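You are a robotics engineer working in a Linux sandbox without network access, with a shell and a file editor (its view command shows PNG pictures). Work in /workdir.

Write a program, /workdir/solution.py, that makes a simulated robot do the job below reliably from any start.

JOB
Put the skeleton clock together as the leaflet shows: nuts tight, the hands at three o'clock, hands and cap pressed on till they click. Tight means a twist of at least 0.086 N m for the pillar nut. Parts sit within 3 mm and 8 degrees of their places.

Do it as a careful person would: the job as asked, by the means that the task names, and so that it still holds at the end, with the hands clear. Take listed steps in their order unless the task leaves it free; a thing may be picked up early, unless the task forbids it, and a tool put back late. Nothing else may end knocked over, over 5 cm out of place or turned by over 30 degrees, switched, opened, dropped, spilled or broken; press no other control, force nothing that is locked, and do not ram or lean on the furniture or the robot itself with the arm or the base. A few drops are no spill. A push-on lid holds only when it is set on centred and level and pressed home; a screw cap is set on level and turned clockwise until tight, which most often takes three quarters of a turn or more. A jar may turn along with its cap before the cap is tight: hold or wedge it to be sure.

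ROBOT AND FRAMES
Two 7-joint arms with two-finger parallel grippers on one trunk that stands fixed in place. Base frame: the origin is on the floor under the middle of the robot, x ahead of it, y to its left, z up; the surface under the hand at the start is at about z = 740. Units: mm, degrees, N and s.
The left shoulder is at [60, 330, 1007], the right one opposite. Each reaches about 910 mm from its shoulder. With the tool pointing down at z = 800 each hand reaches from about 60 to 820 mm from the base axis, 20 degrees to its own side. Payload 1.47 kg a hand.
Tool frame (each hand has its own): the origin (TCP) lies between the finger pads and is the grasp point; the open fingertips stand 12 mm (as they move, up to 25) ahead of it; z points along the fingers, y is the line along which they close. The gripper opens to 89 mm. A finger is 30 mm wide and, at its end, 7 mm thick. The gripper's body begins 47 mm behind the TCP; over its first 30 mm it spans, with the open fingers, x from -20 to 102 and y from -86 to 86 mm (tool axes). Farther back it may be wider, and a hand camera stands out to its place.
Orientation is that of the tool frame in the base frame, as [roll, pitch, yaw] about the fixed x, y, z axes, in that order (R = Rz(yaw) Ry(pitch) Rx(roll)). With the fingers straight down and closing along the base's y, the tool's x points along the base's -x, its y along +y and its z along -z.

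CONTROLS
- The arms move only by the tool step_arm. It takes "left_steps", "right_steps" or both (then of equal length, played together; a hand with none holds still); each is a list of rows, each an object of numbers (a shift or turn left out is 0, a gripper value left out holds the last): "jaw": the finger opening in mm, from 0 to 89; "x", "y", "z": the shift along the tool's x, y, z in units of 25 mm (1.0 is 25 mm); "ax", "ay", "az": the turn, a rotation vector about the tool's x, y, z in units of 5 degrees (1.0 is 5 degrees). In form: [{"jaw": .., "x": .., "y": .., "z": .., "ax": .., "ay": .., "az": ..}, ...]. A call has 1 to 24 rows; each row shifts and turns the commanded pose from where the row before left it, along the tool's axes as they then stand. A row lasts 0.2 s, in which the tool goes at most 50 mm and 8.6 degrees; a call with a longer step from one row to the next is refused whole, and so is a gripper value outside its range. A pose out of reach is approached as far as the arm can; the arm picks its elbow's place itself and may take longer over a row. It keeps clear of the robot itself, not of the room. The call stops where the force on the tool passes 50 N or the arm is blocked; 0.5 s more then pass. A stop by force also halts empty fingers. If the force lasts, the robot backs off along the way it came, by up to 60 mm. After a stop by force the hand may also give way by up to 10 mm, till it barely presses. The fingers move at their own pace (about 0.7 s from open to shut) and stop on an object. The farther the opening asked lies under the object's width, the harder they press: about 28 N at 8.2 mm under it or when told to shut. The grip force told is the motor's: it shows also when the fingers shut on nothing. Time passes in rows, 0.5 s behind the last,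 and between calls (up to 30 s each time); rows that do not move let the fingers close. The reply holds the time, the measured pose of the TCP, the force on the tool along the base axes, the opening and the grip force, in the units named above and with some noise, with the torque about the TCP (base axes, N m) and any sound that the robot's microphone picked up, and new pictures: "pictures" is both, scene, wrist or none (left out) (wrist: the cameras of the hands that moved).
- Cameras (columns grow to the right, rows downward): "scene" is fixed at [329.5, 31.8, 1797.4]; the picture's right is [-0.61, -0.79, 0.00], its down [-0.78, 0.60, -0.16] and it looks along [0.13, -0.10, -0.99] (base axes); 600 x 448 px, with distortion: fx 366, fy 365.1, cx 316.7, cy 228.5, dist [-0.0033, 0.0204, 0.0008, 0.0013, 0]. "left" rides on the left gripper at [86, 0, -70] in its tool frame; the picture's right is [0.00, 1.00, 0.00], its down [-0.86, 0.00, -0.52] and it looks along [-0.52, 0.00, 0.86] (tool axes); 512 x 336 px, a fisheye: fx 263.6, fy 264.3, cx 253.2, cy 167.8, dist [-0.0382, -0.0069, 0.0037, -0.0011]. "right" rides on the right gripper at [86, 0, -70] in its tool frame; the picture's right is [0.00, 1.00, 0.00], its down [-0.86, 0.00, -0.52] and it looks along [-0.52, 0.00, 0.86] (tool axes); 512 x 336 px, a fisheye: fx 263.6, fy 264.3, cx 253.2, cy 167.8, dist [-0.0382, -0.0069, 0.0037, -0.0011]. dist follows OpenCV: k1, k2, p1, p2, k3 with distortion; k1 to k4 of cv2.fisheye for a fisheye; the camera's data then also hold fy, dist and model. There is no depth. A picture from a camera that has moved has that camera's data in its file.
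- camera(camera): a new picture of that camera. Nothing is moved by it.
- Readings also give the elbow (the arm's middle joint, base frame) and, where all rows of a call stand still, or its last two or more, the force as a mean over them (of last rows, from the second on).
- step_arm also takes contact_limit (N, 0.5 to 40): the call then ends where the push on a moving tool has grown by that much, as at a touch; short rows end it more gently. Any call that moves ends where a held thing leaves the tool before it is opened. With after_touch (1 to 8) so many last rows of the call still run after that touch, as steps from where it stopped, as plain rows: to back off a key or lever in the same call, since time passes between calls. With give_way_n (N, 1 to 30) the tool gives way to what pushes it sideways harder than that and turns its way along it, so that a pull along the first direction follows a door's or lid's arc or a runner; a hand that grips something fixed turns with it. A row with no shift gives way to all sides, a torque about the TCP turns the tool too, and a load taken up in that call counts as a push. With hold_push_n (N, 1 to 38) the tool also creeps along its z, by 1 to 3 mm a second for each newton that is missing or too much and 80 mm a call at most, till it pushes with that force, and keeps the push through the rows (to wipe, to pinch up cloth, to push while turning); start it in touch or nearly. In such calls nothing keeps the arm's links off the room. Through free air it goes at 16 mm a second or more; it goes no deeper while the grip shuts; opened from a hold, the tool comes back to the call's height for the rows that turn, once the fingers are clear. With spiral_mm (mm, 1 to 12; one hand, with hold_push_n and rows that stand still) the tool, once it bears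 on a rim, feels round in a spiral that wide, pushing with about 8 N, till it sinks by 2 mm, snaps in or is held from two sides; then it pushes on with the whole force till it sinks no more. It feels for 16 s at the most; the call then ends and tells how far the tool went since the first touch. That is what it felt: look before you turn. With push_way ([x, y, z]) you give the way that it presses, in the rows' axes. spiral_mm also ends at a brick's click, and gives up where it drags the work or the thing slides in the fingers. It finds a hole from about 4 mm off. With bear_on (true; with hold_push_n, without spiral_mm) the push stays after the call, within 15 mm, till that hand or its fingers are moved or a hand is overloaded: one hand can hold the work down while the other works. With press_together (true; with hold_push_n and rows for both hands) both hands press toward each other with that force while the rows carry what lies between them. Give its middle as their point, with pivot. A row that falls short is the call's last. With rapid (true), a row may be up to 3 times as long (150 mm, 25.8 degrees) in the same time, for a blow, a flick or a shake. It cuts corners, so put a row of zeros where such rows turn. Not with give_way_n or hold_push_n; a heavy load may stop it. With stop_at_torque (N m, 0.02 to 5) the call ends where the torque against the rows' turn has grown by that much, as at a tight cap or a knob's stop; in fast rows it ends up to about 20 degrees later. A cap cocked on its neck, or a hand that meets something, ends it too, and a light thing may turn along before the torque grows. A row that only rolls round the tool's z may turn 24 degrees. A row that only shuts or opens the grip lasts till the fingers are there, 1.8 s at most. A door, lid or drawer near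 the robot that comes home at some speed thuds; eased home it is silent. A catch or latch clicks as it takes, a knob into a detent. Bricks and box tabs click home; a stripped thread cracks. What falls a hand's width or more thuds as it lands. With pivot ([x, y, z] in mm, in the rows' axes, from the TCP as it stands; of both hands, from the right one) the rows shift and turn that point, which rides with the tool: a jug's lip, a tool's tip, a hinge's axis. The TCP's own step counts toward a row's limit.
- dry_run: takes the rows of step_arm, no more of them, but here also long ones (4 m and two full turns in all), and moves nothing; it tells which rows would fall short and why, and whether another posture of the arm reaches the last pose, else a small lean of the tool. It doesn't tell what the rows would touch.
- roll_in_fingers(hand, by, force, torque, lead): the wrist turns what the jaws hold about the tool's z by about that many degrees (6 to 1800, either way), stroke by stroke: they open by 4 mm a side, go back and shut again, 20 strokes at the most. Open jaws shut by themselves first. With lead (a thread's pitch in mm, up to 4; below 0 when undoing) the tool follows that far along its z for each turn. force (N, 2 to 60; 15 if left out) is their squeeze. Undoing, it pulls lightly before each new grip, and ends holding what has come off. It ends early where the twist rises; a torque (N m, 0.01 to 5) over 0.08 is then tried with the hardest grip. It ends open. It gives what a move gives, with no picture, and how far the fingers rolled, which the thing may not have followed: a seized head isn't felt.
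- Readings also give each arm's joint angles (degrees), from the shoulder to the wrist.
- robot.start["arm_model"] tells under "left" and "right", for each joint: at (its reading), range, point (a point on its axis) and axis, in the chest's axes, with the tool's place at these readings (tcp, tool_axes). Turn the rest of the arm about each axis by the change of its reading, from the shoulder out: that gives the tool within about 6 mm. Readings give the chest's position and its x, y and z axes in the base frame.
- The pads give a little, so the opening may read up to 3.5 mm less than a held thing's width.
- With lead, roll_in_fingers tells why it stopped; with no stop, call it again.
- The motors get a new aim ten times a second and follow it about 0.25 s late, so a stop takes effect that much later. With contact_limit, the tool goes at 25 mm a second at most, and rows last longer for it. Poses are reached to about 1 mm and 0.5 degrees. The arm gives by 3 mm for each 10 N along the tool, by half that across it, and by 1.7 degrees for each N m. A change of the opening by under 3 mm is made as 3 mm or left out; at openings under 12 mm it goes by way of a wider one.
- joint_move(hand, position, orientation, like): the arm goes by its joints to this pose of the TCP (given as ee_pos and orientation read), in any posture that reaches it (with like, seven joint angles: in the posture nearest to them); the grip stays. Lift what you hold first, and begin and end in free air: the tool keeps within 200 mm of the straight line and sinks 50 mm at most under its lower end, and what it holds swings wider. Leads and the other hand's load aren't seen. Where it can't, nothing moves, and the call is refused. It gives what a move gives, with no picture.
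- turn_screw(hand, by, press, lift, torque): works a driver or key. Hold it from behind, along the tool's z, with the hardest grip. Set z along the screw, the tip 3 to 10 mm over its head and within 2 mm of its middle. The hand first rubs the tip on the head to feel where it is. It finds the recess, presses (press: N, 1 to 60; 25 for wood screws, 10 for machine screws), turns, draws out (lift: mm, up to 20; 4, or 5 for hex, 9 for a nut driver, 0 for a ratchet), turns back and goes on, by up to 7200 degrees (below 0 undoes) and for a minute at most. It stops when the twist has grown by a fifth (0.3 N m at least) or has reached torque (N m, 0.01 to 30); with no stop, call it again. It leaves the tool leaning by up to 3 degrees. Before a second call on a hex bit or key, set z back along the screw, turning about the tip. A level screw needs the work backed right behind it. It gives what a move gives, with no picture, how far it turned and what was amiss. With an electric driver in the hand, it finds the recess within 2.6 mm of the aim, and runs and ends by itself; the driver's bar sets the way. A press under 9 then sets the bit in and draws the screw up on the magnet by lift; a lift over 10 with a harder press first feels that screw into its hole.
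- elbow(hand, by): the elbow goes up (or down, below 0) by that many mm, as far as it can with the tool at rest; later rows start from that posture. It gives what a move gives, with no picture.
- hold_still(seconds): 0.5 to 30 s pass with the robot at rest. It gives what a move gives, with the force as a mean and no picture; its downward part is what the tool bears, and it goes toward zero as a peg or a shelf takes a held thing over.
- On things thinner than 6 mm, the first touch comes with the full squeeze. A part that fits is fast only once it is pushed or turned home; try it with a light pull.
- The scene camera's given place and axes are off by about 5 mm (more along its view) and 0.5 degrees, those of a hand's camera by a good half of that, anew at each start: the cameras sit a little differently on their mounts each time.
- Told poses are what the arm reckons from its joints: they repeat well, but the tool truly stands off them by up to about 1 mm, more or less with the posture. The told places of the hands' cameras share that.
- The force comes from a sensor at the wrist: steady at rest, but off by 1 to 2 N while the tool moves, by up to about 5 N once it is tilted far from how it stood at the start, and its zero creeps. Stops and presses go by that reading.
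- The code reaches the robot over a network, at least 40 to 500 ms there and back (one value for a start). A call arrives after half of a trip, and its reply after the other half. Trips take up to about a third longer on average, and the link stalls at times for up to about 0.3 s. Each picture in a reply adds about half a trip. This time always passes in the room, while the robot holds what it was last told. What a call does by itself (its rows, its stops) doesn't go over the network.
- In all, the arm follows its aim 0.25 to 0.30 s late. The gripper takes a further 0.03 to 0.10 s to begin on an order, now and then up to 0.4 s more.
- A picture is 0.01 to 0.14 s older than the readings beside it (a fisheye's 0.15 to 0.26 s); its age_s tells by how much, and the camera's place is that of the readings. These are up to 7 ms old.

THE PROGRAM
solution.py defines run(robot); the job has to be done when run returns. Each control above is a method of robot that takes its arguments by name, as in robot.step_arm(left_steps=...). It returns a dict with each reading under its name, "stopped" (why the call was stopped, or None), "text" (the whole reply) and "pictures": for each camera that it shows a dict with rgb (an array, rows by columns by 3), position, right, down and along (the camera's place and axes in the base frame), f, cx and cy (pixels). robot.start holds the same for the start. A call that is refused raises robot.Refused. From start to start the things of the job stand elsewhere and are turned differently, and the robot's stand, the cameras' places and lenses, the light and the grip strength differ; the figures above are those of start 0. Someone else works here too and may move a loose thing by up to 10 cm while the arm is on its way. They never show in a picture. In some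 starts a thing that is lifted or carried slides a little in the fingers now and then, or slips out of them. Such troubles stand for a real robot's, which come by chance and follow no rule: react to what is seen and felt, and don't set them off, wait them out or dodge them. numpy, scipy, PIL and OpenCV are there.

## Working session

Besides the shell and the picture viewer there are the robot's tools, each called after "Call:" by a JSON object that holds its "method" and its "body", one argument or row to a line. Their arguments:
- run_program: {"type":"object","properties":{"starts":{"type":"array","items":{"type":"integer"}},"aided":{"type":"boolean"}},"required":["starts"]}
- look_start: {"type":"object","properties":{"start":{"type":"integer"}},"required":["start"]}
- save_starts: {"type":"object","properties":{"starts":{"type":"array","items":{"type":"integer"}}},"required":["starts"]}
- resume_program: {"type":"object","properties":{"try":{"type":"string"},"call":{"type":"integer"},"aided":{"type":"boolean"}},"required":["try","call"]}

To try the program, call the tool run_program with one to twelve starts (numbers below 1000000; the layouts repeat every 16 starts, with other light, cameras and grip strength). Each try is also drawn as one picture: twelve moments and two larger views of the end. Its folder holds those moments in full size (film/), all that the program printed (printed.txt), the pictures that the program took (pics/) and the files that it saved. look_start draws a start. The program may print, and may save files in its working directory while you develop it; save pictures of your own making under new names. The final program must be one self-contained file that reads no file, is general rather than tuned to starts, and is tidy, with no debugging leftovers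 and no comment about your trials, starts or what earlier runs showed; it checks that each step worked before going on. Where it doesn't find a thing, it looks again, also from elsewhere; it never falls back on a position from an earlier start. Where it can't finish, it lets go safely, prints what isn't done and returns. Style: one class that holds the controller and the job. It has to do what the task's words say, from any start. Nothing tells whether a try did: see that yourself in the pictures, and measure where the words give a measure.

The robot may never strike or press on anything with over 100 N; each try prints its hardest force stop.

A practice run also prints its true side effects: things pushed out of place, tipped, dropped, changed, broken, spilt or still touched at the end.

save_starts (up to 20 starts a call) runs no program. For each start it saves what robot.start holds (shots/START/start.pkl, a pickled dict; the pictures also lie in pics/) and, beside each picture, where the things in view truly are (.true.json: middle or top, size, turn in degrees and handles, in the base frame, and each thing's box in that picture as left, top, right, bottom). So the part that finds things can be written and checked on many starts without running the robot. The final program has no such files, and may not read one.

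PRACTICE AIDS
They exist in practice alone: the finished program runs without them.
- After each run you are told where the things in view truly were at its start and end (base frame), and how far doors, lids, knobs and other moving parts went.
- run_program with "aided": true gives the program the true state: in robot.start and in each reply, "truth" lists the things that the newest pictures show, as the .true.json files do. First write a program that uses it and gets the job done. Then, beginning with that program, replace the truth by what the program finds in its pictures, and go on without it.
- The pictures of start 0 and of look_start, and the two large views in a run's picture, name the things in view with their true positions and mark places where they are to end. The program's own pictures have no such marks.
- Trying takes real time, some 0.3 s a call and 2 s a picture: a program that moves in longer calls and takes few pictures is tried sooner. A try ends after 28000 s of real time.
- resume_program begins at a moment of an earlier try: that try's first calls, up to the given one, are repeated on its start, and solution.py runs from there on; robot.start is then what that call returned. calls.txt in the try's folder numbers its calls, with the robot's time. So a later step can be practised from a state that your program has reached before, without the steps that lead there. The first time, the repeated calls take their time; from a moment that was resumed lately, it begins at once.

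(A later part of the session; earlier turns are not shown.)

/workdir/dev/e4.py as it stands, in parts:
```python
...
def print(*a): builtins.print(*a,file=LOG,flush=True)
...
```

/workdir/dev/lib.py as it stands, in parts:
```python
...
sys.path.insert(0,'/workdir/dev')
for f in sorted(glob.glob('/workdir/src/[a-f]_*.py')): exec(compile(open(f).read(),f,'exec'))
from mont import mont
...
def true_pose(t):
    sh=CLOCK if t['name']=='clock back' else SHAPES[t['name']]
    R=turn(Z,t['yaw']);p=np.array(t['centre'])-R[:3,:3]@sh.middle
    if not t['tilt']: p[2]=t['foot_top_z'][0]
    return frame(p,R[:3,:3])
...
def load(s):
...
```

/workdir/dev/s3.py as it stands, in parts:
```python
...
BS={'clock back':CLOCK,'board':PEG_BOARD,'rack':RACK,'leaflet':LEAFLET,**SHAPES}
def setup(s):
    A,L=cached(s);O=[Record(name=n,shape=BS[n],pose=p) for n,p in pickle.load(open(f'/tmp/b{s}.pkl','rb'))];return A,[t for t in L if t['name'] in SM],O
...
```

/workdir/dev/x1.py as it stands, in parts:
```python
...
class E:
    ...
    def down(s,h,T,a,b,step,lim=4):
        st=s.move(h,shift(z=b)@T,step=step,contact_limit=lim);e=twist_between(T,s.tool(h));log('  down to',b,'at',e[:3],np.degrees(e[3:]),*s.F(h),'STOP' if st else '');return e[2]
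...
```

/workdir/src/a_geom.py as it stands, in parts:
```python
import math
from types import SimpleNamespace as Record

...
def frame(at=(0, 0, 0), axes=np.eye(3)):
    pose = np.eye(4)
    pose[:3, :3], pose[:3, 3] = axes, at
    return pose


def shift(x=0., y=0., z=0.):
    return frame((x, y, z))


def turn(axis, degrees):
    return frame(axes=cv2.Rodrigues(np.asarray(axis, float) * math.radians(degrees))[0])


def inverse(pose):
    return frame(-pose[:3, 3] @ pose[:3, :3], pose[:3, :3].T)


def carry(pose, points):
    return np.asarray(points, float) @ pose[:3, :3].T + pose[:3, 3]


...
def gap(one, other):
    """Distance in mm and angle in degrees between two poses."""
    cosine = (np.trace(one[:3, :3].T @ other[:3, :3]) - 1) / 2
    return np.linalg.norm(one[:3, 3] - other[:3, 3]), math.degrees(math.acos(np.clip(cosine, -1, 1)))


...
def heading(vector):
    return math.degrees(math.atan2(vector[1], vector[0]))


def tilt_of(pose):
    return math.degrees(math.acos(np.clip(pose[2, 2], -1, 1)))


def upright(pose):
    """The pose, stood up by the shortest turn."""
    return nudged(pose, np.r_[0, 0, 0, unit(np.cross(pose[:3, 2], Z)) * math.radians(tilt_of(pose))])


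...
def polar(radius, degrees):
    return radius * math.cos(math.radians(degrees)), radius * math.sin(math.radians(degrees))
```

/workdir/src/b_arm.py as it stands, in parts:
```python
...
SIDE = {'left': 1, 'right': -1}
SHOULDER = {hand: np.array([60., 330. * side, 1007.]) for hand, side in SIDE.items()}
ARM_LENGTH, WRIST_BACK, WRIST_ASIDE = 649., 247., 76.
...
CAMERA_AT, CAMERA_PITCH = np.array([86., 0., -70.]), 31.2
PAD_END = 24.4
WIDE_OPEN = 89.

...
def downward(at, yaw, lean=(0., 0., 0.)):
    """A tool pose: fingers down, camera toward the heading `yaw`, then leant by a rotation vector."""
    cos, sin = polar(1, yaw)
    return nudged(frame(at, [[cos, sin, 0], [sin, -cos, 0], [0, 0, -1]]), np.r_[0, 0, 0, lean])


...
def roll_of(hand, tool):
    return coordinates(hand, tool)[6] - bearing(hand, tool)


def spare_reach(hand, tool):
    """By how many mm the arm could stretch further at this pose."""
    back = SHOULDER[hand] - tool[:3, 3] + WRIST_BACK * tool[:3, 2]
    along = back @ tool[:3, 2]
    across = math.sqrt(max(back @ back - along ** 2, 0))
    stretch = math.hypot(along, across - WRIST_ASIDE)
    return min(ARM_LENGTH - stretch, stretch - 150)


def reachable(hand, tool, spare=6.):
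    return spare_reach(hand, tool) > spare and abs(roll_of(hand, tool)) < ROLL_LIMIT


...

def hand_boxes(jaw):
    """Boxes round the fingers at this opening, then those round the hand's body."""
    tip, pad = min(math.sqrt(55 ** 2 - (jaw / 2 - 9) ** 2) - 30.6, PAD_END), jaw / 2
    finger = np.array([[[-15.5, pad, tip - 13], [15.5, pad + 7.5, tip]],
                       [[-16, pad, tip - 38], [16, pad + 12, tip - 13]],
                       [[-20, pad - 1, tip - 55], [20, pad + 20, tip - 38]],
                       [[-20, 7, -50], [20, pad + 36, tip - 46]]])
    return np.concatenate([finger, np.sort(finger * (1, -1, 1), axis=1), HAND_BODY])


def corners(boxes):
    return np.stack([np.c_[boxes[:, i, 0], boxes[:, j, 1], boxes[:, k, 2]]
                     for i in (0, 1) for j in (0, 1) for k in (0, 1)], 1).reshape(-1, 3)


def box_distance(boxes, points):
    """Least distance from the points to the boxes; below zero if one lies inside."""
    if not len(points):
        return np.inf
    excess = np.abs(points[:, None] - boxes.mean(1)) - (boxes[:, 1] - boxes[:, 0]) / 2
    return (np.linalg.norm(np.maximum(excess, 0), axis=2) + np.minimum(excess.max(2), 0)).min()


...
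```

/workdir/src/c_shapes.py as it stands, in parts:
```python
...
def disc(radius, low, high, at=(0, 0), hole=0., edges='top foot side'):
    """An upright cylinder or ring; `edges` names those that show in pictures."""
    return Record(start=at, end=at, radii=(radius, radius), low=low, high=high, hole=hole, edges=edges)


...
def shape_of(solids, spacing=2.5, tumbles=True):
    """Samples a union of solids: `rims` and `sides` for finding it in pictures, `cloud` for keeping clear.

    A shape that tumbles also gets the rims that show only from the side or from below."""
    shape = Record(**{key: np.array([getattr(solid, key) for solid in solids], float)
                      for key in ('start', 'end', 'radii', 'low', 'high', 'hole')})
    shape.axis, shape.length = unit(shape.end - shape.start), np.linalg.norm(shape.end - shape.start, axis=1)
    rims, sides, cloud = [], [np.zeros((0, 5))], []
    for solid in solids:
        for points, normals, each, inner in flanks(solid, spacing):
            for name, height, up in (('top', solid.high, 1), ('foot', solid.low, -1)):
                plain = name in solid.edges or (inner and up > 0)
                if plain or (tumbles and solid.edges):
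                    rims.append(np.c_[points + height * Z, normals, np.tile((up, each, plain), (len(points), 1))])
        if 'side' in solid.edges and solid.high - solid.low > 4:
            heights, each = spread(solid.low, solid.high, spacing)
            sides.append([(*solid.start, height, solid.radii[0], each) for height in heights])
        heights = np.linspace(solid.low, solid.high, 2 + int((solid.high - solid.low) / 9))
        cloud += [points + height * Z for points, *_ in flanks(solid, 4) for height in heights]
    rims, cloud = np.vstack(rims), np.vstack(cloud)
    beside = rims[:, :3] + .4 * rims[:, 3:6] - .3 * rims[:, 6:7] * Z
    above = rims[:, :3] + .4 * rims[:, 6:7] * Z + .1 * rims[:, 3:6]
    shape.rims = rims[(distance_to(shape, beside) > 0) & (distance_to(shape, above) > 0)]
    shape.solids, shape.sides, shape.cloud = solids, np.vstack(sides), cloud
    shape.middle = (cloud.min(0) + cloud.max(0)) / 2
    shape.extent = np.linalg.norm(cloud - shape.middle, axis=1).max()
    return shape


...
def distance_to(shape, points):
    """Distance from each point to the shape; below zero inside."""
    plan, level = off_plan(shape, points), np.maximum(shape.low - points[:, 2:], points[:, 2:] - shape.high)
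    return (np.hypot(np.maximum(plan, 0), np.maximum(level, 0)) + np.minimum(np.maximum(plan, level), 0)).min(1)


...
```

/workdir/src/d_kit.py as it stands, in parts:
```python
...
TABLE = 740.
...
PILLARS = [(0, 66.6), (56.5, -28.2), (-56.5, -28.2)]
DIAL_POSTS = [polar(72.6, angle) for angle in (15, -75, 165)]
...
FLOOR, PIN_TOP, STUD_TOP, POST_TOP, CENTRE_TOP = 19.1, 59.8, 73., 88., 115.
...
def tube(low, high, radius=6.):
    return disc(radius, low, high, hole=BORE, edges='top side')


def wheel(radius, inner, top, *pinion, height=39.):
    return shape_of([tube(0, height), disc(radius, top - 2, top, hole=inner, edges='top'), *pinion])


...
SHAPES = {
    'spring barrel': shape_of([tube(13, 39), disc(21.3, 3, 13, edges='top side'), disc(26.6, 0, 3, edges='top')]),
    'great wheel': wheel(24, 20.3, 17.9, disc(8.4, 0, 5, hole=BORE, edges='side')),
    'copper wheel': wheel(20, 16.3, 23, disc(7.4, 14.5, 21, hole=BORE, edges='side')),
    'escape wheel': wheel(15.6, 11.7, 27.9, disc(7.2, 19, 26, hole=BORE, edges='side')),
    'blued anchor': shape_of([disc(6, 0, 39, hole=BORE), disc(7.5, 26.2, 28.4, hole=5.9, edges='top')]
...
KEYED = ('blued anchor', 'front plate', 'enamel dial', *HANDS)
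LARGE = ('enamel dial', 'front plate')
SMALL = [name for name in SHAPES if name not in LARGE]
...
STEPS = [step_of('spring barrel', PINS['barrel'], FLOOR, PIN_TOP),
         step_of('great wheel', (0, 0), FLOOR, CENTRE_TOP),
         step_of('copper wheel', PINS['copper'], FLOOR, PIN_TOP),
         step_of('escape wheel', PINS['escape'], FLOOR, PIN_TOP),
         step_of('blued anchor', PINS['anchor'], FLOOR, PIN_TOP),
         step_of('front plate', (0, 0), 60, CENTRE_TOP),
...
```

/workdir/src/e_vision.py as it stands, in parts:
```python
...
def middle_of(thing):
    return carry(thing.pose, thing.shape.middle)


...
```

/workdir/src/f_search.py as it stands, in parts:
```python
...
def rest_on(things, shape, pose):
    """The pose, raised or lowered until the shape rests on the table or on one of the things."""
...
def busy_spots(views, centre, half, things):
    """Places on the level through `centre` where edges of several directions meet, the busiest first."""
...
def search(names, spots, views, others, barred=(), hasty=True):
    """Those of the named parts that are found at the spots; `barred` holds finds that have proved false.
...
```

```bash
cd /workdir && export OMP_NUM_THREADS=1 OPENBLAS_NUM_THREADS=1 && python - <<'E'
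p='src/a_geom.py';s=open(p).read()
s=s.replace("import math\n","import functools\nimport math\n")
open(p,'w').write(s)
p='src/c_shapes.py';s=open(p).read()
s=s.replace("if plain or (tumbles and solid.edges):","if solid.edges and (plain or tumbles):")
open(p,'w').write(s)
p='src/d_kit.py';s=open(p).read()
s=s.replace("""    return shape_of([tube(0, height), disc(radius, top - 2, top, hole=inner, edges='top'), *pinion])""",
"""    spokes = disc(.7 * inner, top - 2, top, hole=.7 * inner - .1, edges='')
    return shape_of([tube(0, height), disc(radius, top - 2, top, hole=inner, edges='top'), spokes, *pinion])""")
open(p,'w').write(s)
p='src/b_arm.py';s=open(p).read()
a=s.index("def spare_reach");b=s.index("def reachable")
s=s[:a]+'''def spare_reach(hand, tool):
    """By how many mm the arm could stretch further at this pose, or at each of a stack of poses."""
    back = SHOULDER[hand] - tool[..., :3, 3] + WRIST_BACK * tool[..., :3, 2]
    along = (back * tool[..., :3, 2]).sum(-1)
    stretch = np.hypot(along, np.linalg.norm(np.cross(back, tool[..., :3, 2]), axis=-1) - WRIST_ASIDE)
    return np.minimum(ARM_LENGTH - stretch, stretch - 150)


'''+s[b:]
s=s.replace('''def hand_boxes(jaw):
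    """Boxes round the fingers at this opening, then those round the hand's body."""
    tip, pad = min(math.sqrt(55 ** 2 - (jaw / 2 - 9) ** 2) - 30.6, PAD_END), jaw / 2
''','''def tip_at(jaw):
    """How far the fingertips stand ahead of the TCP at this opening."""
    return math.sqrt(55 ** 2 - (jaw / 2 - 9) ** 2) - 30.6


@functools.lru_cache(64)
def hand_boxes(jaw):
    """Boxes round the fingers at this opening, then those round the hand's body."""
    tip, pad = tip_at(jaw), jaw / 2
''')
s=s.replace("PAD_END = 24.4\n","")
open(p,'w').write(s)
E
cat > src/g_plan.py <<'E'


# ---------------------------------------------------------------- grips and room

HORIZON = 25.          # clearances beyond this many mm are all alike
TIGHT = .7
MOST_LEAN = 62


def waist(width, low, high, tips=None, at=(0, 0), spins=range(0, 360, 15)):
    """A place to grip: its width, the heights between which the pads bear, the fingertips' height when fitting."""
    return Record(width=width, low=low, high=high, tips=tips, at=at, spins=spins)


WAISTS = {
    'spring barrel': [waist(12, 13, 39, 28), waist(42.6, 3, 13)],
    'great wheel': [waist(12, 18, 39, 29), waist(12, 5, 16), waist(48, 16, 18)],
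    'copper wheel': [waist(12, 23, 39, 29.5), waist(12, 0, 14.5), waist(40, 21, 23)],
    'escape wheel': [waist(12, 28, 39, 30.8), waist(12, 0, 19), waist(31.2, 26, 28)],
    'blued anchor': [waist(12, 28.4, 39, 31), waist(12, 0, 26)],
    'front plate': [waist(15, 0, 3.9, 1, np.multiply(at, .55), (heading(at), heading(at) + 180)) for at in PILLARS[1:]],
    'pillar nut': [waist(20, 0, 11, 2.5)],
    'small wheel': [waist(12, 1.5, 13.5, 5), waist(31.4, 0, 1.5)],
    'hour wheel': [waist(12, 6, 24.8, 15), waist(38, 4, 6)],
    'enamel dial': [waist(33.6, 0, 8.2, 1.5, polar(69, angle), (angle + 90, angle - 90)) for angle in range(0, 360, 30)],
    'hour hand': [waist(13.4, 0, 8.6, 3.2)],
    'minute hand': [waist(13.4, 0, 8.6, 3.2)],
    'centre cap': [waist(13.6, 0, 8, 2)],
    'clock': [waist(11, FLOOR, 60, 45, at) for at in PILLARS] + [waist(10, FLOOR, 80, 62, at) for at in DIAL_POSTS],
}


def straight_grips(name):
    """Grips from above along the part's bore, each a tool pose in the part's frame."""
    return [Record(pose=downward((*place.at, place.tips + tip_at(place.width)), spin), width=place.width, lean=0)
            for place in WAISTS[name] if place.tips for spin in place.spins]


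@functools.lru_cache(None)
def slanted_grips(name):
    """All grips of a part as stacks: tool poses, widths, leans about the closing line, and how unsafe each is."""
    poses, facts = [], []
    for place in WAISTS[name]:
        tip, length = tip_at(place.width), place.high - place.low
        line = np.outer(np.linspace(place.low, place.high, 20), Z)
        spins = np.array([shift(*place.at) @ turn(Z, spin) for spin in place.spins])
        for height in np.linspace(place.low + min(3, length / 2), place.high - min(3, length / 2), 1 + int(length / 7)):
            for lean in range(-180, 180, 12):
                for aside, depth in ((aside, depth) for aside in (-12, -6, 0, 6, 12) for depth in (.5, 3, 6.5)):
                    pose = downward((0, 0, height), 0) @ turn(Y, lean) @ shift(aside, 0, depth - tip)
                    x, _, z = carry(inverse(pose), line).T
                    bearing_length = length * ((np.abs(x) < 14.5) & (z < tip) & (z > tip - 22)).mean()
                    if bearing_length > min(3.5, .7 * length):
                        poses.append(spins @ pose)
                        facts += [(place.width, lean, 10 / (bearing_length + 1) + abs(aside) / 16 + .6 / (depth + .3))] * len(spins)
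    return (np.vstack(poses), *np.array(facts).T)


def clearance(tool, jaw, things, load=None, floor=-np.inf):
    """Least distance from the hand, and its load, to the table and the things; gives up early below `floor`."""
    boxes = hand_boxes(round(jaw))
    points = carry(tool, corners(boxes))
    if load:
        points = np.vstack([points, carry(tool @ load.pose, load.part.shape.cloud[::3])])
    least, into = min(points[:, 2].min() - TABLE, HORIZON), inverse(tool)
    for thing in things:
        if least < floor:
            break
        near = points[np.linalg.norm(points - middle_of(thing), axis=1) < thing.shape.extent + least + 60]
        if len(near):
            cloud = carry(into @ thing.pose, thing.shape.cloud)
            close = (np.abs(cloud - (25, 0, -140)) < np.add((88, 81, 165), least)).all(1)
            near = carry(inverse(thing.pose), near)
            near = near[near[:, 2] < thing.shape.high.max() + least]
            least = min(least, box_distance(boxes, cloud[close]), distance_to(thing.shape, near).min(initial=np.inf))
    return least


def stance(hand, tool, width, things, openings=(16, 8)):
    """What it costs to bring the open fingers to this pose, and the opening to use; infinite if it can't be done."""
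    if not (reachable(hand, tool) and reachable(hand, shift(z=12) @ tool, 2)):
        return np.inf, None
    room, jaw = max((clearance(tool, width + extra, things, floor=TIGHT), width + extra) for extra in openings)
    if room < TIGHT:
        return np.inf, None
    return 6 / min(room, 6) - 1 + (roll_of(hand, tool) / 110) ** 2 + 10 / spare_reach(hand, tool), jaw


def setting_down(shape, grip):
    """How to let a held part down as near to upright as may be: the cost, the tool's lean and its height."""
    options, hand = [], corners(hand_boxes(round(grip.width) + 10))
    for lean in np.unique(np.clip(np.arange(0, MOST_LEAN, 4) * np.sign(grip.lean), -abs(grip.lean), abs(grip.lean))):
        tool = downward((0, 0, 0), 0) @ turn(Y, lean)
        foot = carry(tool @ inverse(grip.pose), shape.cloud)[:, 2].min()
        drop = max(0, foot - carry(tool, hand)[:, 2].min() + 1.5)
        options.append(((lean / 30) ** 2 + abs(grip.lean - lean) / 4 + drop / 2.5, lean, drop - foot))
    return min(options)


def best_grip(hand, part, things, bound=np.inf, avoid=()):
    """The cheapest way for this hand to pick the part up so that it can be stood up elsewhere, if under the bound."""
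    poses, widths, leans, costs = slanted_grips(part.name)
    spin = turn(Z, 0 if part.name in KEYED else heading(part.pose[2, :2]))
    tools = part.pose @ spin @ poses
    tilts = np.degrees(np.arccos(np.clip(-tools[:, 2, 2], -1, 1)))
    possible = np.minimum(np.abs(leans), 56)
    costs = costs + (tilts / 30) ** 2 + (possible / 30) ** 2 + (np.abs(leans) - possible) / 4
    kept = np.flatnonzero((tilts < MOST_LEAN) & (spare_reach(hand, tools) > 6))
    kept = kept[(tools[kept, 2, :3] @ corners(hand_boxes(20)).T).min(1) + tools[kept, 2, 3] > TABLE - 2]
    things = sorted([part, *things], key=lambda thing: np.linalg.norm(middle_of(thing) - middle_of(part)))
    best = None
    for index in kept[np.argsort(costs[kept])]:
        if costs[index] > bound:
            break
        tool, grip = tools[index], Record(pose=spin @ poses[index], width=widths[index], lean=leans[index])
        shut = box_distance(hand_boxes(grip.width + 1.6), carry(inverse(grip.pose), part.shape.cloud))
        if shut < .5 or any(np.less(gap(tool, failed), (8, 20)).all() for failed in avoid):
            continue
        cost, jaw = stance(hand, tool, grip.width, things)
        if costs[index] + cost < bound:
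            down_cost, lean, height = setting_down(part.shape, grip)
            cost += costs[index] + down_cost - (possible[index] / 30) ** 2 - (abs(grip.lean) - possible[index]) / 4
            if cost < bound:
                bound, best = cost, Record(hand=hand, grip=grip, jaw=jaw, cost=cost, lean=lean, height=height)
    return best
E
sed -i 's#/workdir/src/\[a-f\]_#/workdir/src/[a-g]_#' dev/lib.py
cat > dev/p1.py <<'E'
from s3 import *
def world(s):
    A,L,O=setup(s);W=[Record(name=n,shape=BS[n],pose=p) for n,p in pickle.load(open(f'/tmp/w{s}.pkl','rb'))]
    F=[w for w in W if w.name not in SMALL];P=[]
    for t in L:
        if not t['tilt']: P.append(Record(name=t['name'],shape=SHAPES[t['name']],pose=true_pose(t)));continue
        V=[v for v in A if v.tag=='close '+t['name']];OO=F+[Record(name=u['name'],shape=SHAPES[u['name']],pose=true_pose(u)) for u in L if not u['tilt']]
        S=busy_spots(V,np.array([*t['centre'][:2],750]),(36,36),F);P+=search([t['name']],S[:4],V,OO,hasty=False)
    return F+P
if __name__=='__main__':
  for s in [int(a) for a in sys.argv[1:]]:
    W=world(s);pickle.dump([(o.name,o.pose) for o in W],open(f'/tmp/x{s}.pkl','wb'))
    for p in W:
        if p.name not in SHAPES: continue
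        O=[o for o in W if o is not p]
        c=min(stance(h,p.pose@g.pose,g.width,W)[0] for h in SIDE for g in straight_grips(p.name))
        if tilt_of(p.pose)<10 and c<np.inf:
            if c>6: print(s,p.name,'direct',round(c,1))
            continue
        t0=time.time();best=None
        for h in sorted(SIDE,key=lambda h:np.linalg.norm(SHOULDER[h]-p.pose[:3,3])): best=best_grip(h,p,O,best.cost if best else 45) or best
        if not best: print(s,p.name,p.pose[:3,3].round(),round(tilt_of(p.pose)),'NONE',f'{time.time()-t0:.1f}s',flush=True);continue
        T=p.pose@best.grip.pose
        print(s,p.name,p.pose[:3,3].round(),round(tilt_of(p.pose)),f'{best.hand} cost {best.cost:.1f} w{best.grip.width} jaw {best.jaw} tilt {180-tilt_of(T):.0f} roll {roll_of(best.hand,T):.0f} lean {best.grip.lean} down {best.lean} room {clearance(T,best.jaw,W):.1f} {time.time()-t0:.1f}s',flush=True)
E
cd dev && (python p1.py 0 1 4 5 6 7 > /tmp/o1 2>&1 & python p1.py 8 9 10 12 13 15 > /tmp/o2 2>&1; wait; cat /tmp/o1 /tmp/o2)
```

```text
0 great wheel [731.  69. 740.] 0 left cost 1.5 w12.0 jaw 28.0 tilt 12 roll 8 lean 12.0 down 12.0 room 7.1 1.2s
0 blued anchor [ 849. -260.  740.] 0 right cost 5.0 w12.0 jaw 28.0 tilt 36 roll 39 lean 36.0 down 36.0 room 7.1 0.7s
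0 hour wheel [715. -52. 746.] 26 right cost 2.8 w12.0 jaw 28.0 tilt 13 roll -12 lean 24.0 down 24.0 room 6.1 0.3s
0 minute hand [702. -48. 740.] 0 NONE 1.1s
1 copper wheel [ 868. -262.  740.] 0 right cost 3.9 w12.0 jaw 28.0 tilt 24 roll -6 lean 24.0 down 24.0 room 4.1 0.4s
1 blued anchor [752. -58. 740.] 0 right cost 2.6 w12.0 jaw 28.0 tilt 12 roll -32 lean 12.0 down 12.0 room 5.2 0.5s
1 pillar nut [604. -68. 744.] 26 left cost 4.4 w20.0 jaw 36.0 tilt 14 roll -58 lean -12.0 down -12.0 room 5.6 4.2s
1 minute hand [776. -12. 740.] 0 right cost 6.6 w13.4 jaw 29.4 tilt 24 roll -8 lean 24.0 down 24.0 room 1.6 0.2s
4 spring barrel [739.  59. 746.] 14 left cost 1.4 w12.0 jaw 28.0 tilt 13 roll 24 lean 12.0 down 12.0 room 6.9 0.4s
4 copper wheel [ 784. -229.  740.] 0 right cost 2.1 w12.0 jaw 28.0 tilt 12 roll -2 lean 12.0 down 12.0 room 7.0 0.6s
4 minute hand [737.  37. 740.] 0 NONE 0.4s
5 spring barrel [840. 129. 740.] 0 left cost 2.6 w12.0 jaw 28.0 tilt 24 roll 3 lean 24.0 down 24.0 room 7.4 0.3s
5 great wheel [839. -79. 748.] 0 right cost 3.6 w12.0 jaw 28.0 tilt 24 roll 0 lean 24.0 down 24.0 room 6.0 0.2s
5 hour wheel [ 847. -291.  740.] 0 right cost 2.9 w12.0 jaw 28.0 tilt 24 roll 6 lean 24.0 down 24.0 room 6.1 0.2s
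5 pillar nut [702. -64. 750.] 90 right cost 18.7 w20.0 jaw 28.0 tilt 6 roll -113 lean -84.0 down -36.0 room 2.5 1.2s
5 minute hand [849. -14. 740.] 0 NONE 0.1s
6 great wheel [834. 210. 740.] 0 left cost 2.5 w12.0 jaw 28.0 tilt 24 roll -6 lean 24.0 down 24.0 room 6.0 0.3s
6 blued anchor [ 585. -121.  746.] 73 right cost 5.5 w12.0 jaw 28.0 tilt 38 roll -28 lean -36.0 down -36.0 room 5.4 0.5s
6 small wheel [866.  74. 740.] 0 left cost 6.7 w12.0 jaw 28.0 tilt 36 roll -4 lean 36.0 down 36.0 room 4.6 0.1s
6 hour hand [570. -26. 748.] 94 left cost 17.6 w13.4 jaw 29.4 tilt 23 roll 28 lean 72.0 down 28.0 room 3.0 0.2s
6 minute hand [802.  70. 740.] 0 left cost 6.7 w13.4 jaw 29.4 tilt 24 roll -16 lean 24.0 down 24.0 room 1.6 0.1s
7 front plate [715. 258. 753.] 1 NONE 0.3s
7 spring barrel [ 892. -231.  740.] 0 right cost 4.2 w12.0 jaw 28.0 tilt 36 roll 8 lean 36.0 down 36.0 room 8.0 0.2s
7 escape wheel [762. -25. 740.] 0 right cost 3.4 w12.0 jaw 28.0 tilt 12 roll -3 lean 12.0 down 12.0 room 3.5 0.7s
7 pillar nut [583. -72. 747.] 45 left cost 6.0 w20.0 jaw 36.0 tilt 9 roll -58 lean -36.0 down -36.0 room 5.0 3.0s
7 minute hand [741.   6. 740.] 0 left cost 5.9 w13.4 jaw 29.4 tilt 12 roll -31 lean 12.0 down 12.0 room 2.2 0.3s
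8 front plate direct 7.1
8 copper wheel [704. -67. 743.] 57 right cost 5.8 w40.0 jaw 56.0 tilt 21 roll -15 lean -36.0 down -36.0 room 6.8 8.4s
8 hour wheel [ 816. -350.  740.] 0 right cost 1.8 w12.0 jaw 28.0 tilt 12 roll 2 lean 12.0 down 12.0 room 6.4 0.3s
9 great wheel [ 797. -193.  748.] 0 right cost 1.6 w12.0 jaw 28.0 tilt 12 roll 5 lean 12.0 down 12.0 room 7.1 0.5s
9 copper wheel [ 779. -395.  740.] 0 right cost 2.0 w12.0 jaw 28.0 tilt 12 roll 5 lean 12.0 down 12.0 room 7.0 0.9s
9 blued anchor [ 795. -117.  745.] 90 NONE 0.2s
9 minute hand [ 791. -105.  740.] 0 right cost 7.3 w13.4 jaw 29.4 tilt 24 roll 52 lean 24.0 down 24.0 room 1.5 0.2s
10 great wheel [767. 156. 740.] 0 left cost 1.5 w12.0 jaw 28.0 tilt 12 roll 4 lean 12.0 down 12.0 room 7.1 0.7s
10 blued anchor [ 811. -194.  740.] 0 right cost 3.1 w12.0 jaw 28.0 tilt 12 roll 18 lean 12.0 down 12.0 room 4.6 0.4s
10 pillar nut [609.  30. 754.] 89 right cost 13.7 w20.0 jaw 36.0 tilt 16 roll 51 lean 84.0 down 60.0 room 2.2 3.0s
10 minute hand [785.  99. 740.] 0 left cost 6.5 w13.4 jaw 29.4 tilt 24 roll -18 lean 24.0 down 24.0 room 1.6 0.2s
10 centre cap [ 566. -144.  748.] 89 right cost 14.1 w13.6 jaw 29.6 tilt 53 roll 89 lean -36.0 down -16.0 room 4.7 0.5s
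12 front plate [615. 307. 752.] 1 NONE 0.4s
12 great wheel [ 866. -209.  740.] 0 right cost 3.2 w12.0 jaw 28.0 tilt 24 roll 3 lean 24.0 down 24.0 room 6.0 0.2s
12 copper wheel [ 719. -249.  746.] 57 right cost 4.5 w12.0 jaw 28.0 tilt 34 roll -74 lean 24.0 down 24.0 room 4.1 1.4s
12 minute hand [758.  35. 740.] 0 left cost 6.6 w13.4 jaw 29.4 tilt 24 roll 25 lean 24.0 down 24.0 room 1.6 0.3s
13 front plate direct 7.3
13 great wheel [ 773. -261.  746.] 43 right cost 5.6 w12.0 jaw 28.0 tilt 5 roll 2 lean 48.0 down 48.0 room 3.8 0.2s
13 copper wheel [ 783. -338.  740.] 0 right cost 2.0 w12.0 jaw 28.0 tilt 12 roll 3 lean 12.0 down 12.0 room 7.0 0.9s
13 minute hand [739. -76. 740.] 0 right cost 4.8 w13.4 jaw 29.4 tilt 12 roll 23 lean 12.0 down 12.0 room 2.2 0.4s
15 front plate [751. 424. 745.] 8 left cost 12.7 w15.0 jaw 23.0 tilt 52 roll 72 lean 60.0 down 56.0 room 2.2 0.1s
15 escape wheel [ 742. -114.  755.] 87 right cost 17.8 w12.0 jaw 28.0 tilt 31 roll -6 lean 96.0 down 60.0 room 3.2 0.6s
15 blued anchor [747.  70. 740.] 0 left cost 2.3 w12.0 jaw 28.0 tilt 12 roll -28 lean 12.0 down 12.0 room 6.2 0.3s
15 minute hand [782. -10. 740.] 0 right cost 9.8 w13.4 jaw 29.4 tilt 36 roll 50 lean 36.0 down 36.0 room 1.2 0.3s
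```

```bash
cd /workdir && export OMP_NUM_THREADS=1 OPENBLAS_NUM_THREADS=1 && python - <<'E'
p='src/g_plan.py';s=open(p).read()
s=s.replace("TIGHT = .7","TIGHT = .3")
s=s.replace("""    'front plate': [waist(15, 0, 3.9, 1, np.multiply(at, .55), (heading(at), heading(at) + 180)) for at in PILLARS[1:]],
""","""    'front plate': [waist(15, 0, 3.9, .5, np.multiply(at, .55), (heading(at), heading(at) + 180)) for at in PILLARS[1:]]
                   + [waist(15, 0, 3.9, .5, (0, -39), (90, -90))],
""")
a=s.index("@functools.lru_cache(None)");b=s.index("def clearance")
s=s[:a]+'''def grips_round(place):
    """Grips across a waist: the pose, the lean about the closing line, and the length on which the pads bear."""
    tip, length = tip_at(place.width), place.high - place.low
    line, inset = np.outer(np.linspace(place.low, place.high, 20), Z), min(2, length / 2)
    for height in np.linspace(place.low + inset, place.high - inset, 1 + int(length / 7) + (length > 4)):
        for lean, aside, depth in itertools.product(range(-180, 180, 12), (-12, -6, 0, 6, 12), (.5, 3, 6.5)):
            pose = downward((0, 0, height), 0) @ turn(Y, lean) @ shift(aside, 0, depth - tip)
            x, _, z = carry(inverse(pose), line).T
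            borne = length * ((np.abs(x) < 14.5) & (z < tip) & (z > tip - 22)).mean()
            if borne > min(3, .7 * length):
                yield pose, lean, 10 / (borne + 1) + abs(aside) / 16 + .6 / (depth + .3)


@functools.lru_cache(None)
def slanted_grips(name):
    """All grips of a part as stacks: tool poses, widths, how unsafe each is, and the tilt left at best."""
    poses, facts = [], []
    for place in WAISTS[name]:
        spins = np.array([shift(*place.at) @ turn(Z, spin) for spin in place.spins])
        for pose, lean, risk in grips_round(place):
            undone = min(abs(lean), 56)
            poses.append(spins @ pose)
            facts += [(place.width, risk, (undone / 30) ** 2 + (abs(lean) - undone) / 4)] * len(spins)
    if name in SMALL:
        height = SHAPES[name].high.max()
        for spin, side, depth in itertools.product(range(0, 360, 12), (90, -90), (0, 2.5)):
            poses.append([shift(z=height / 2) @ turn(Z, spin) @ turn(X, side) @ shift(z=depth - tip_at(height))])
            facts.append((height, 2 - depth / 3, 90 / 4))
    return (np.vstack(poses), *np.array(facts).T)


'''+s[b:]
a=s.index("def setting_down")
s=s[:a]+'''def setting_down(shape, grip):
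    """How to let a held part down as near to upright as may be: the cost, the tool's lean and its height."""
    options, hand = [], corners(hand_boxes(round(grip.width) + 10))
    for lean in range(-60, 61, 4):
        tool = downward((0, 0, 0), 0) @ turn(Y, lean)
        part = tool @ inverse(grip.pose)
        foot = (shape.cloud @ part[2, :3]).min() + part[2, 3]
        drop = max(0, foot - (hand @ tool[2, :3]).min() + 1.5)
        options.append(((lean / 30) ** 2 + tilt_of(part) / 4 + drop / 2.5, lean, drop - foot))
    return min(options)


def best_grip(hand, part, things, bound, avoid=()):
    """The cheapest way for this hand to pick the part up so that it can be stood up elsewhere, if under the bound."""
    poses, widths, risks, least_down = slanted_grips(part.name)
    spin = turn(Z, 0 if part.name in KEYED else heading(part.pose[2, :2]))
    tools = part.pose @ spin @ poses
    tilts = np.degrees(np.arccos(np.clip(-tools[:, 2, 2], -1, 1)))
    costs = risks + (tilts / 30) ** 2 + least_down
    kept = np.flatnonzero((tilts < MOST_LEAN) & (spare_reach(hand, tools) > 6))
    kept = kept[(tools[kept, 2, :3] @ corners(hand_boxes(20)).T).min(1) + tools[kept, 2, 3] > TABLE - 2]
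    things = sorted([part, *things], key=lambda thing: np.linalg.norm(middle_of(thing) - middle_of(part)))
    best = None
    for index in kept[np.argsort(costs[kept])]:
        if costs[index] > bound:
            break
        tool, grip = tools[index], Record(pose=spin @ poses[index], width=widths[index])
        shut = box_distance(hand_boxes(grip.width + 1.6)[:8], carry(inverse(grip.pose), part.shape.cloud))
        if shut < .5 or any(np.less(gap(tool, failed), (8, 20)).all() for failed in avoid):
            continue
        cost, jaw = stance(hand, tool, grip.width, things)
        if costs[index] + cost < bound:
            cost += costs[index] - least_down[index] + setting_down(part.shape, grip)[0]
            if cost < bound:
                bound, best = cost, Record(hand=hand, grip=grip, jaw=jaw, cost=cost)
    return best
'''
s=s.replace(", width=place.width, lean=0)",", width=place.width)")
s=s.replace('''"""Grips across a waist: the pose, the lean about the closing line, and the length on which the pads bear."""''','''"""Grips across a waist: the pose, its lean about the closing line, and how unsafe it is."""''')
s=s.replace('''tool poses, widths, how unsafe each is, and the tilt left at best."""''','''tool poses, widths, how unsafe each is, the least cost of setting down."""''')
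open(p,'w').write(s)
p='src/a_geom.py';s=open(p).read()
s=s.replace("import functools\n","import functools\nimport itertools\n")
open(p,'w').write(s)
E
cat > dev/p2.py <<'E'
from s3 import *
for a in sys.argv[1:]:
    s,name=a.split(':');s=int(s);W=[Record(name=n,shape=BS[n],pose=p) for n,p in pickle.load(open(f'/tmp/x{s}.pkl','rb'))]
    order=[t.name for t in STEPS];name=[n for n in order if name in n][0];W=[w for w in W if w.name not in order[:order.index(name)]]
    for p in [p for p in W if p.name==name]:
        O=[o for o in W if o is not p]
        if name in LARGE: p.pose=rest_on(O,p.shape,upright(p.pose) if tilt_of(p.pose)<3 else p.pose)
        c=min(stance(h,p.pose@g.pose,g.width,W)[0] for h in SIDE for g in straight_grips(p.name))
        if tilt_of(p.pose)<10 and c<np.inf: print(s,p.name,'direct',round(c,1));continue
        t0=time.time();best=None
        for h in sorted(SIDE,key=lambda h:np.linalg.norm(SHOULDER[h]-p.pose[:3,3])): best=best_grip(h,p,O,best.cost if best else 45) or best
        if not best: print(s,p.name,p.pose[:3,3].round(),round(tilt_of(p.pose)),'NONE',f'{time.time()-t0:.1f}s',flush=True);continue
        T=p.pose@best.grip.pose;c,l,h=setting_down(p.shape,best.grip);P=downward((0,0,h),0)@turn(Y,l)@inverse(best.grip.pose)
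        print(s,p.name,p.pose[:3,3].round(),round(tilt_of(p.pose)),f'{best.hand} cost {best.cost:.1f} w{best.grip.width} jaw {best.jaw} tilt {180-tilt_of(T):.0f} roll {roll_of(best.hand,T):.0f} down {l} left {tilt_of(P):.0f} drop {carry(P,p.shape.cloud)[:,2].min():.1f} room {clearance(T,best.jaw,W):.1f} spare {spare_reach(best.hand,T):.0f} {time.time()-t0:.1f}s',flush=True)
E
cd dev && (python p2.py 0:minute 4:minute 5:minute 15:minute 7:plate 12:plate 15:plate 6:plate 9:anchor 5:nut > /tmp/o1 2>&1 & python p2.py 10:nut 10:cap 15:escape "6:hour hand" 8:copper 7:nut > /tmp/o2 2>&1; wait; cat /tmp/o1 /tmp/o2)
```

```text
0 minute hand direct 1.3
4 minute hand [737.  37. 740.] 0 left cost 4.1 w13.4 jaw 29.4 tilt 12 roll -3 down 12 left 0 drop -0.0 room 3.2 spare 30 0.5s
5 minute hand [849. -14. 740.] 0 right cost 9.9 w13.4 jaw 29.4 tilt 48 roll 11 down 48 left 0 drop -0.0 room 2.1 spare 27 0.1s
15 minute hand [782. -10. 740.] 0 right cost 7.4 w13.4 jaw 21.4 tilt 36 roll -4 down 36 left 0 drop -0.0 room 2.1 spare 63 0.2s
7 front plate direct 0.6
12 front plate direct 0.6
15 front plate direct 0.8
6 front plate direct 3.3
9 blued anchor [ 795. -117.  745.] 90 NONE 0.3s
5 pillar nut [702. -64. 750.] 90 right cost 18.6 w20.0 jaw 36.0 tilt 6 roll -113 down -36 left 48 drop 2.1 room 2.9 spare 19 1.9s
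5 pillar nut direct 1.5
5 pillar nut direct 0.9
10 pillar nut [609.  30. 754.] 89 right cost 13.7 w20.0 jaw 28.0 tilt 16 roll 51 down 60 left 24 drop -0.0 room 3.3 spare 102 3.8s
10 pillar nut direct 1.8
10 pillar nut direct 0.9
10 escape wheel direct 1.7
15 escape wheel [ 742. -114.  755.] 87 right cost 17.9 w12.0 jaw 20.0 tilt 31 roll -6 down 60 left 36 drop 0.0 room 3.8 spare 22 0.7s
6 hour hand [570. -26. 748.] 94 left cost 17.8 w13.4 jaw 29.4 tilt 23 roll 28 down 28 left 44 drop 0.4 room 2.8 spare 40 0.3s
8 copper wheel [704. -67. 743.] 57 right cost 5.8 w40.0 jaw 56.0 tilt 21 roll -15 down -36 left 0 drop -0.0 room 6.8 spare 127 9.5s
7 pillar nut [583. -72. 747.] 45 left cost 6.0 w20.0 jaw 36.0 tilt 9 roll -58 down -36 left 0 drop 3.8 room 3.3 spare 91 3.3s
7 pillar nut direct 1.3
7 pillar nut direct 1.4
```

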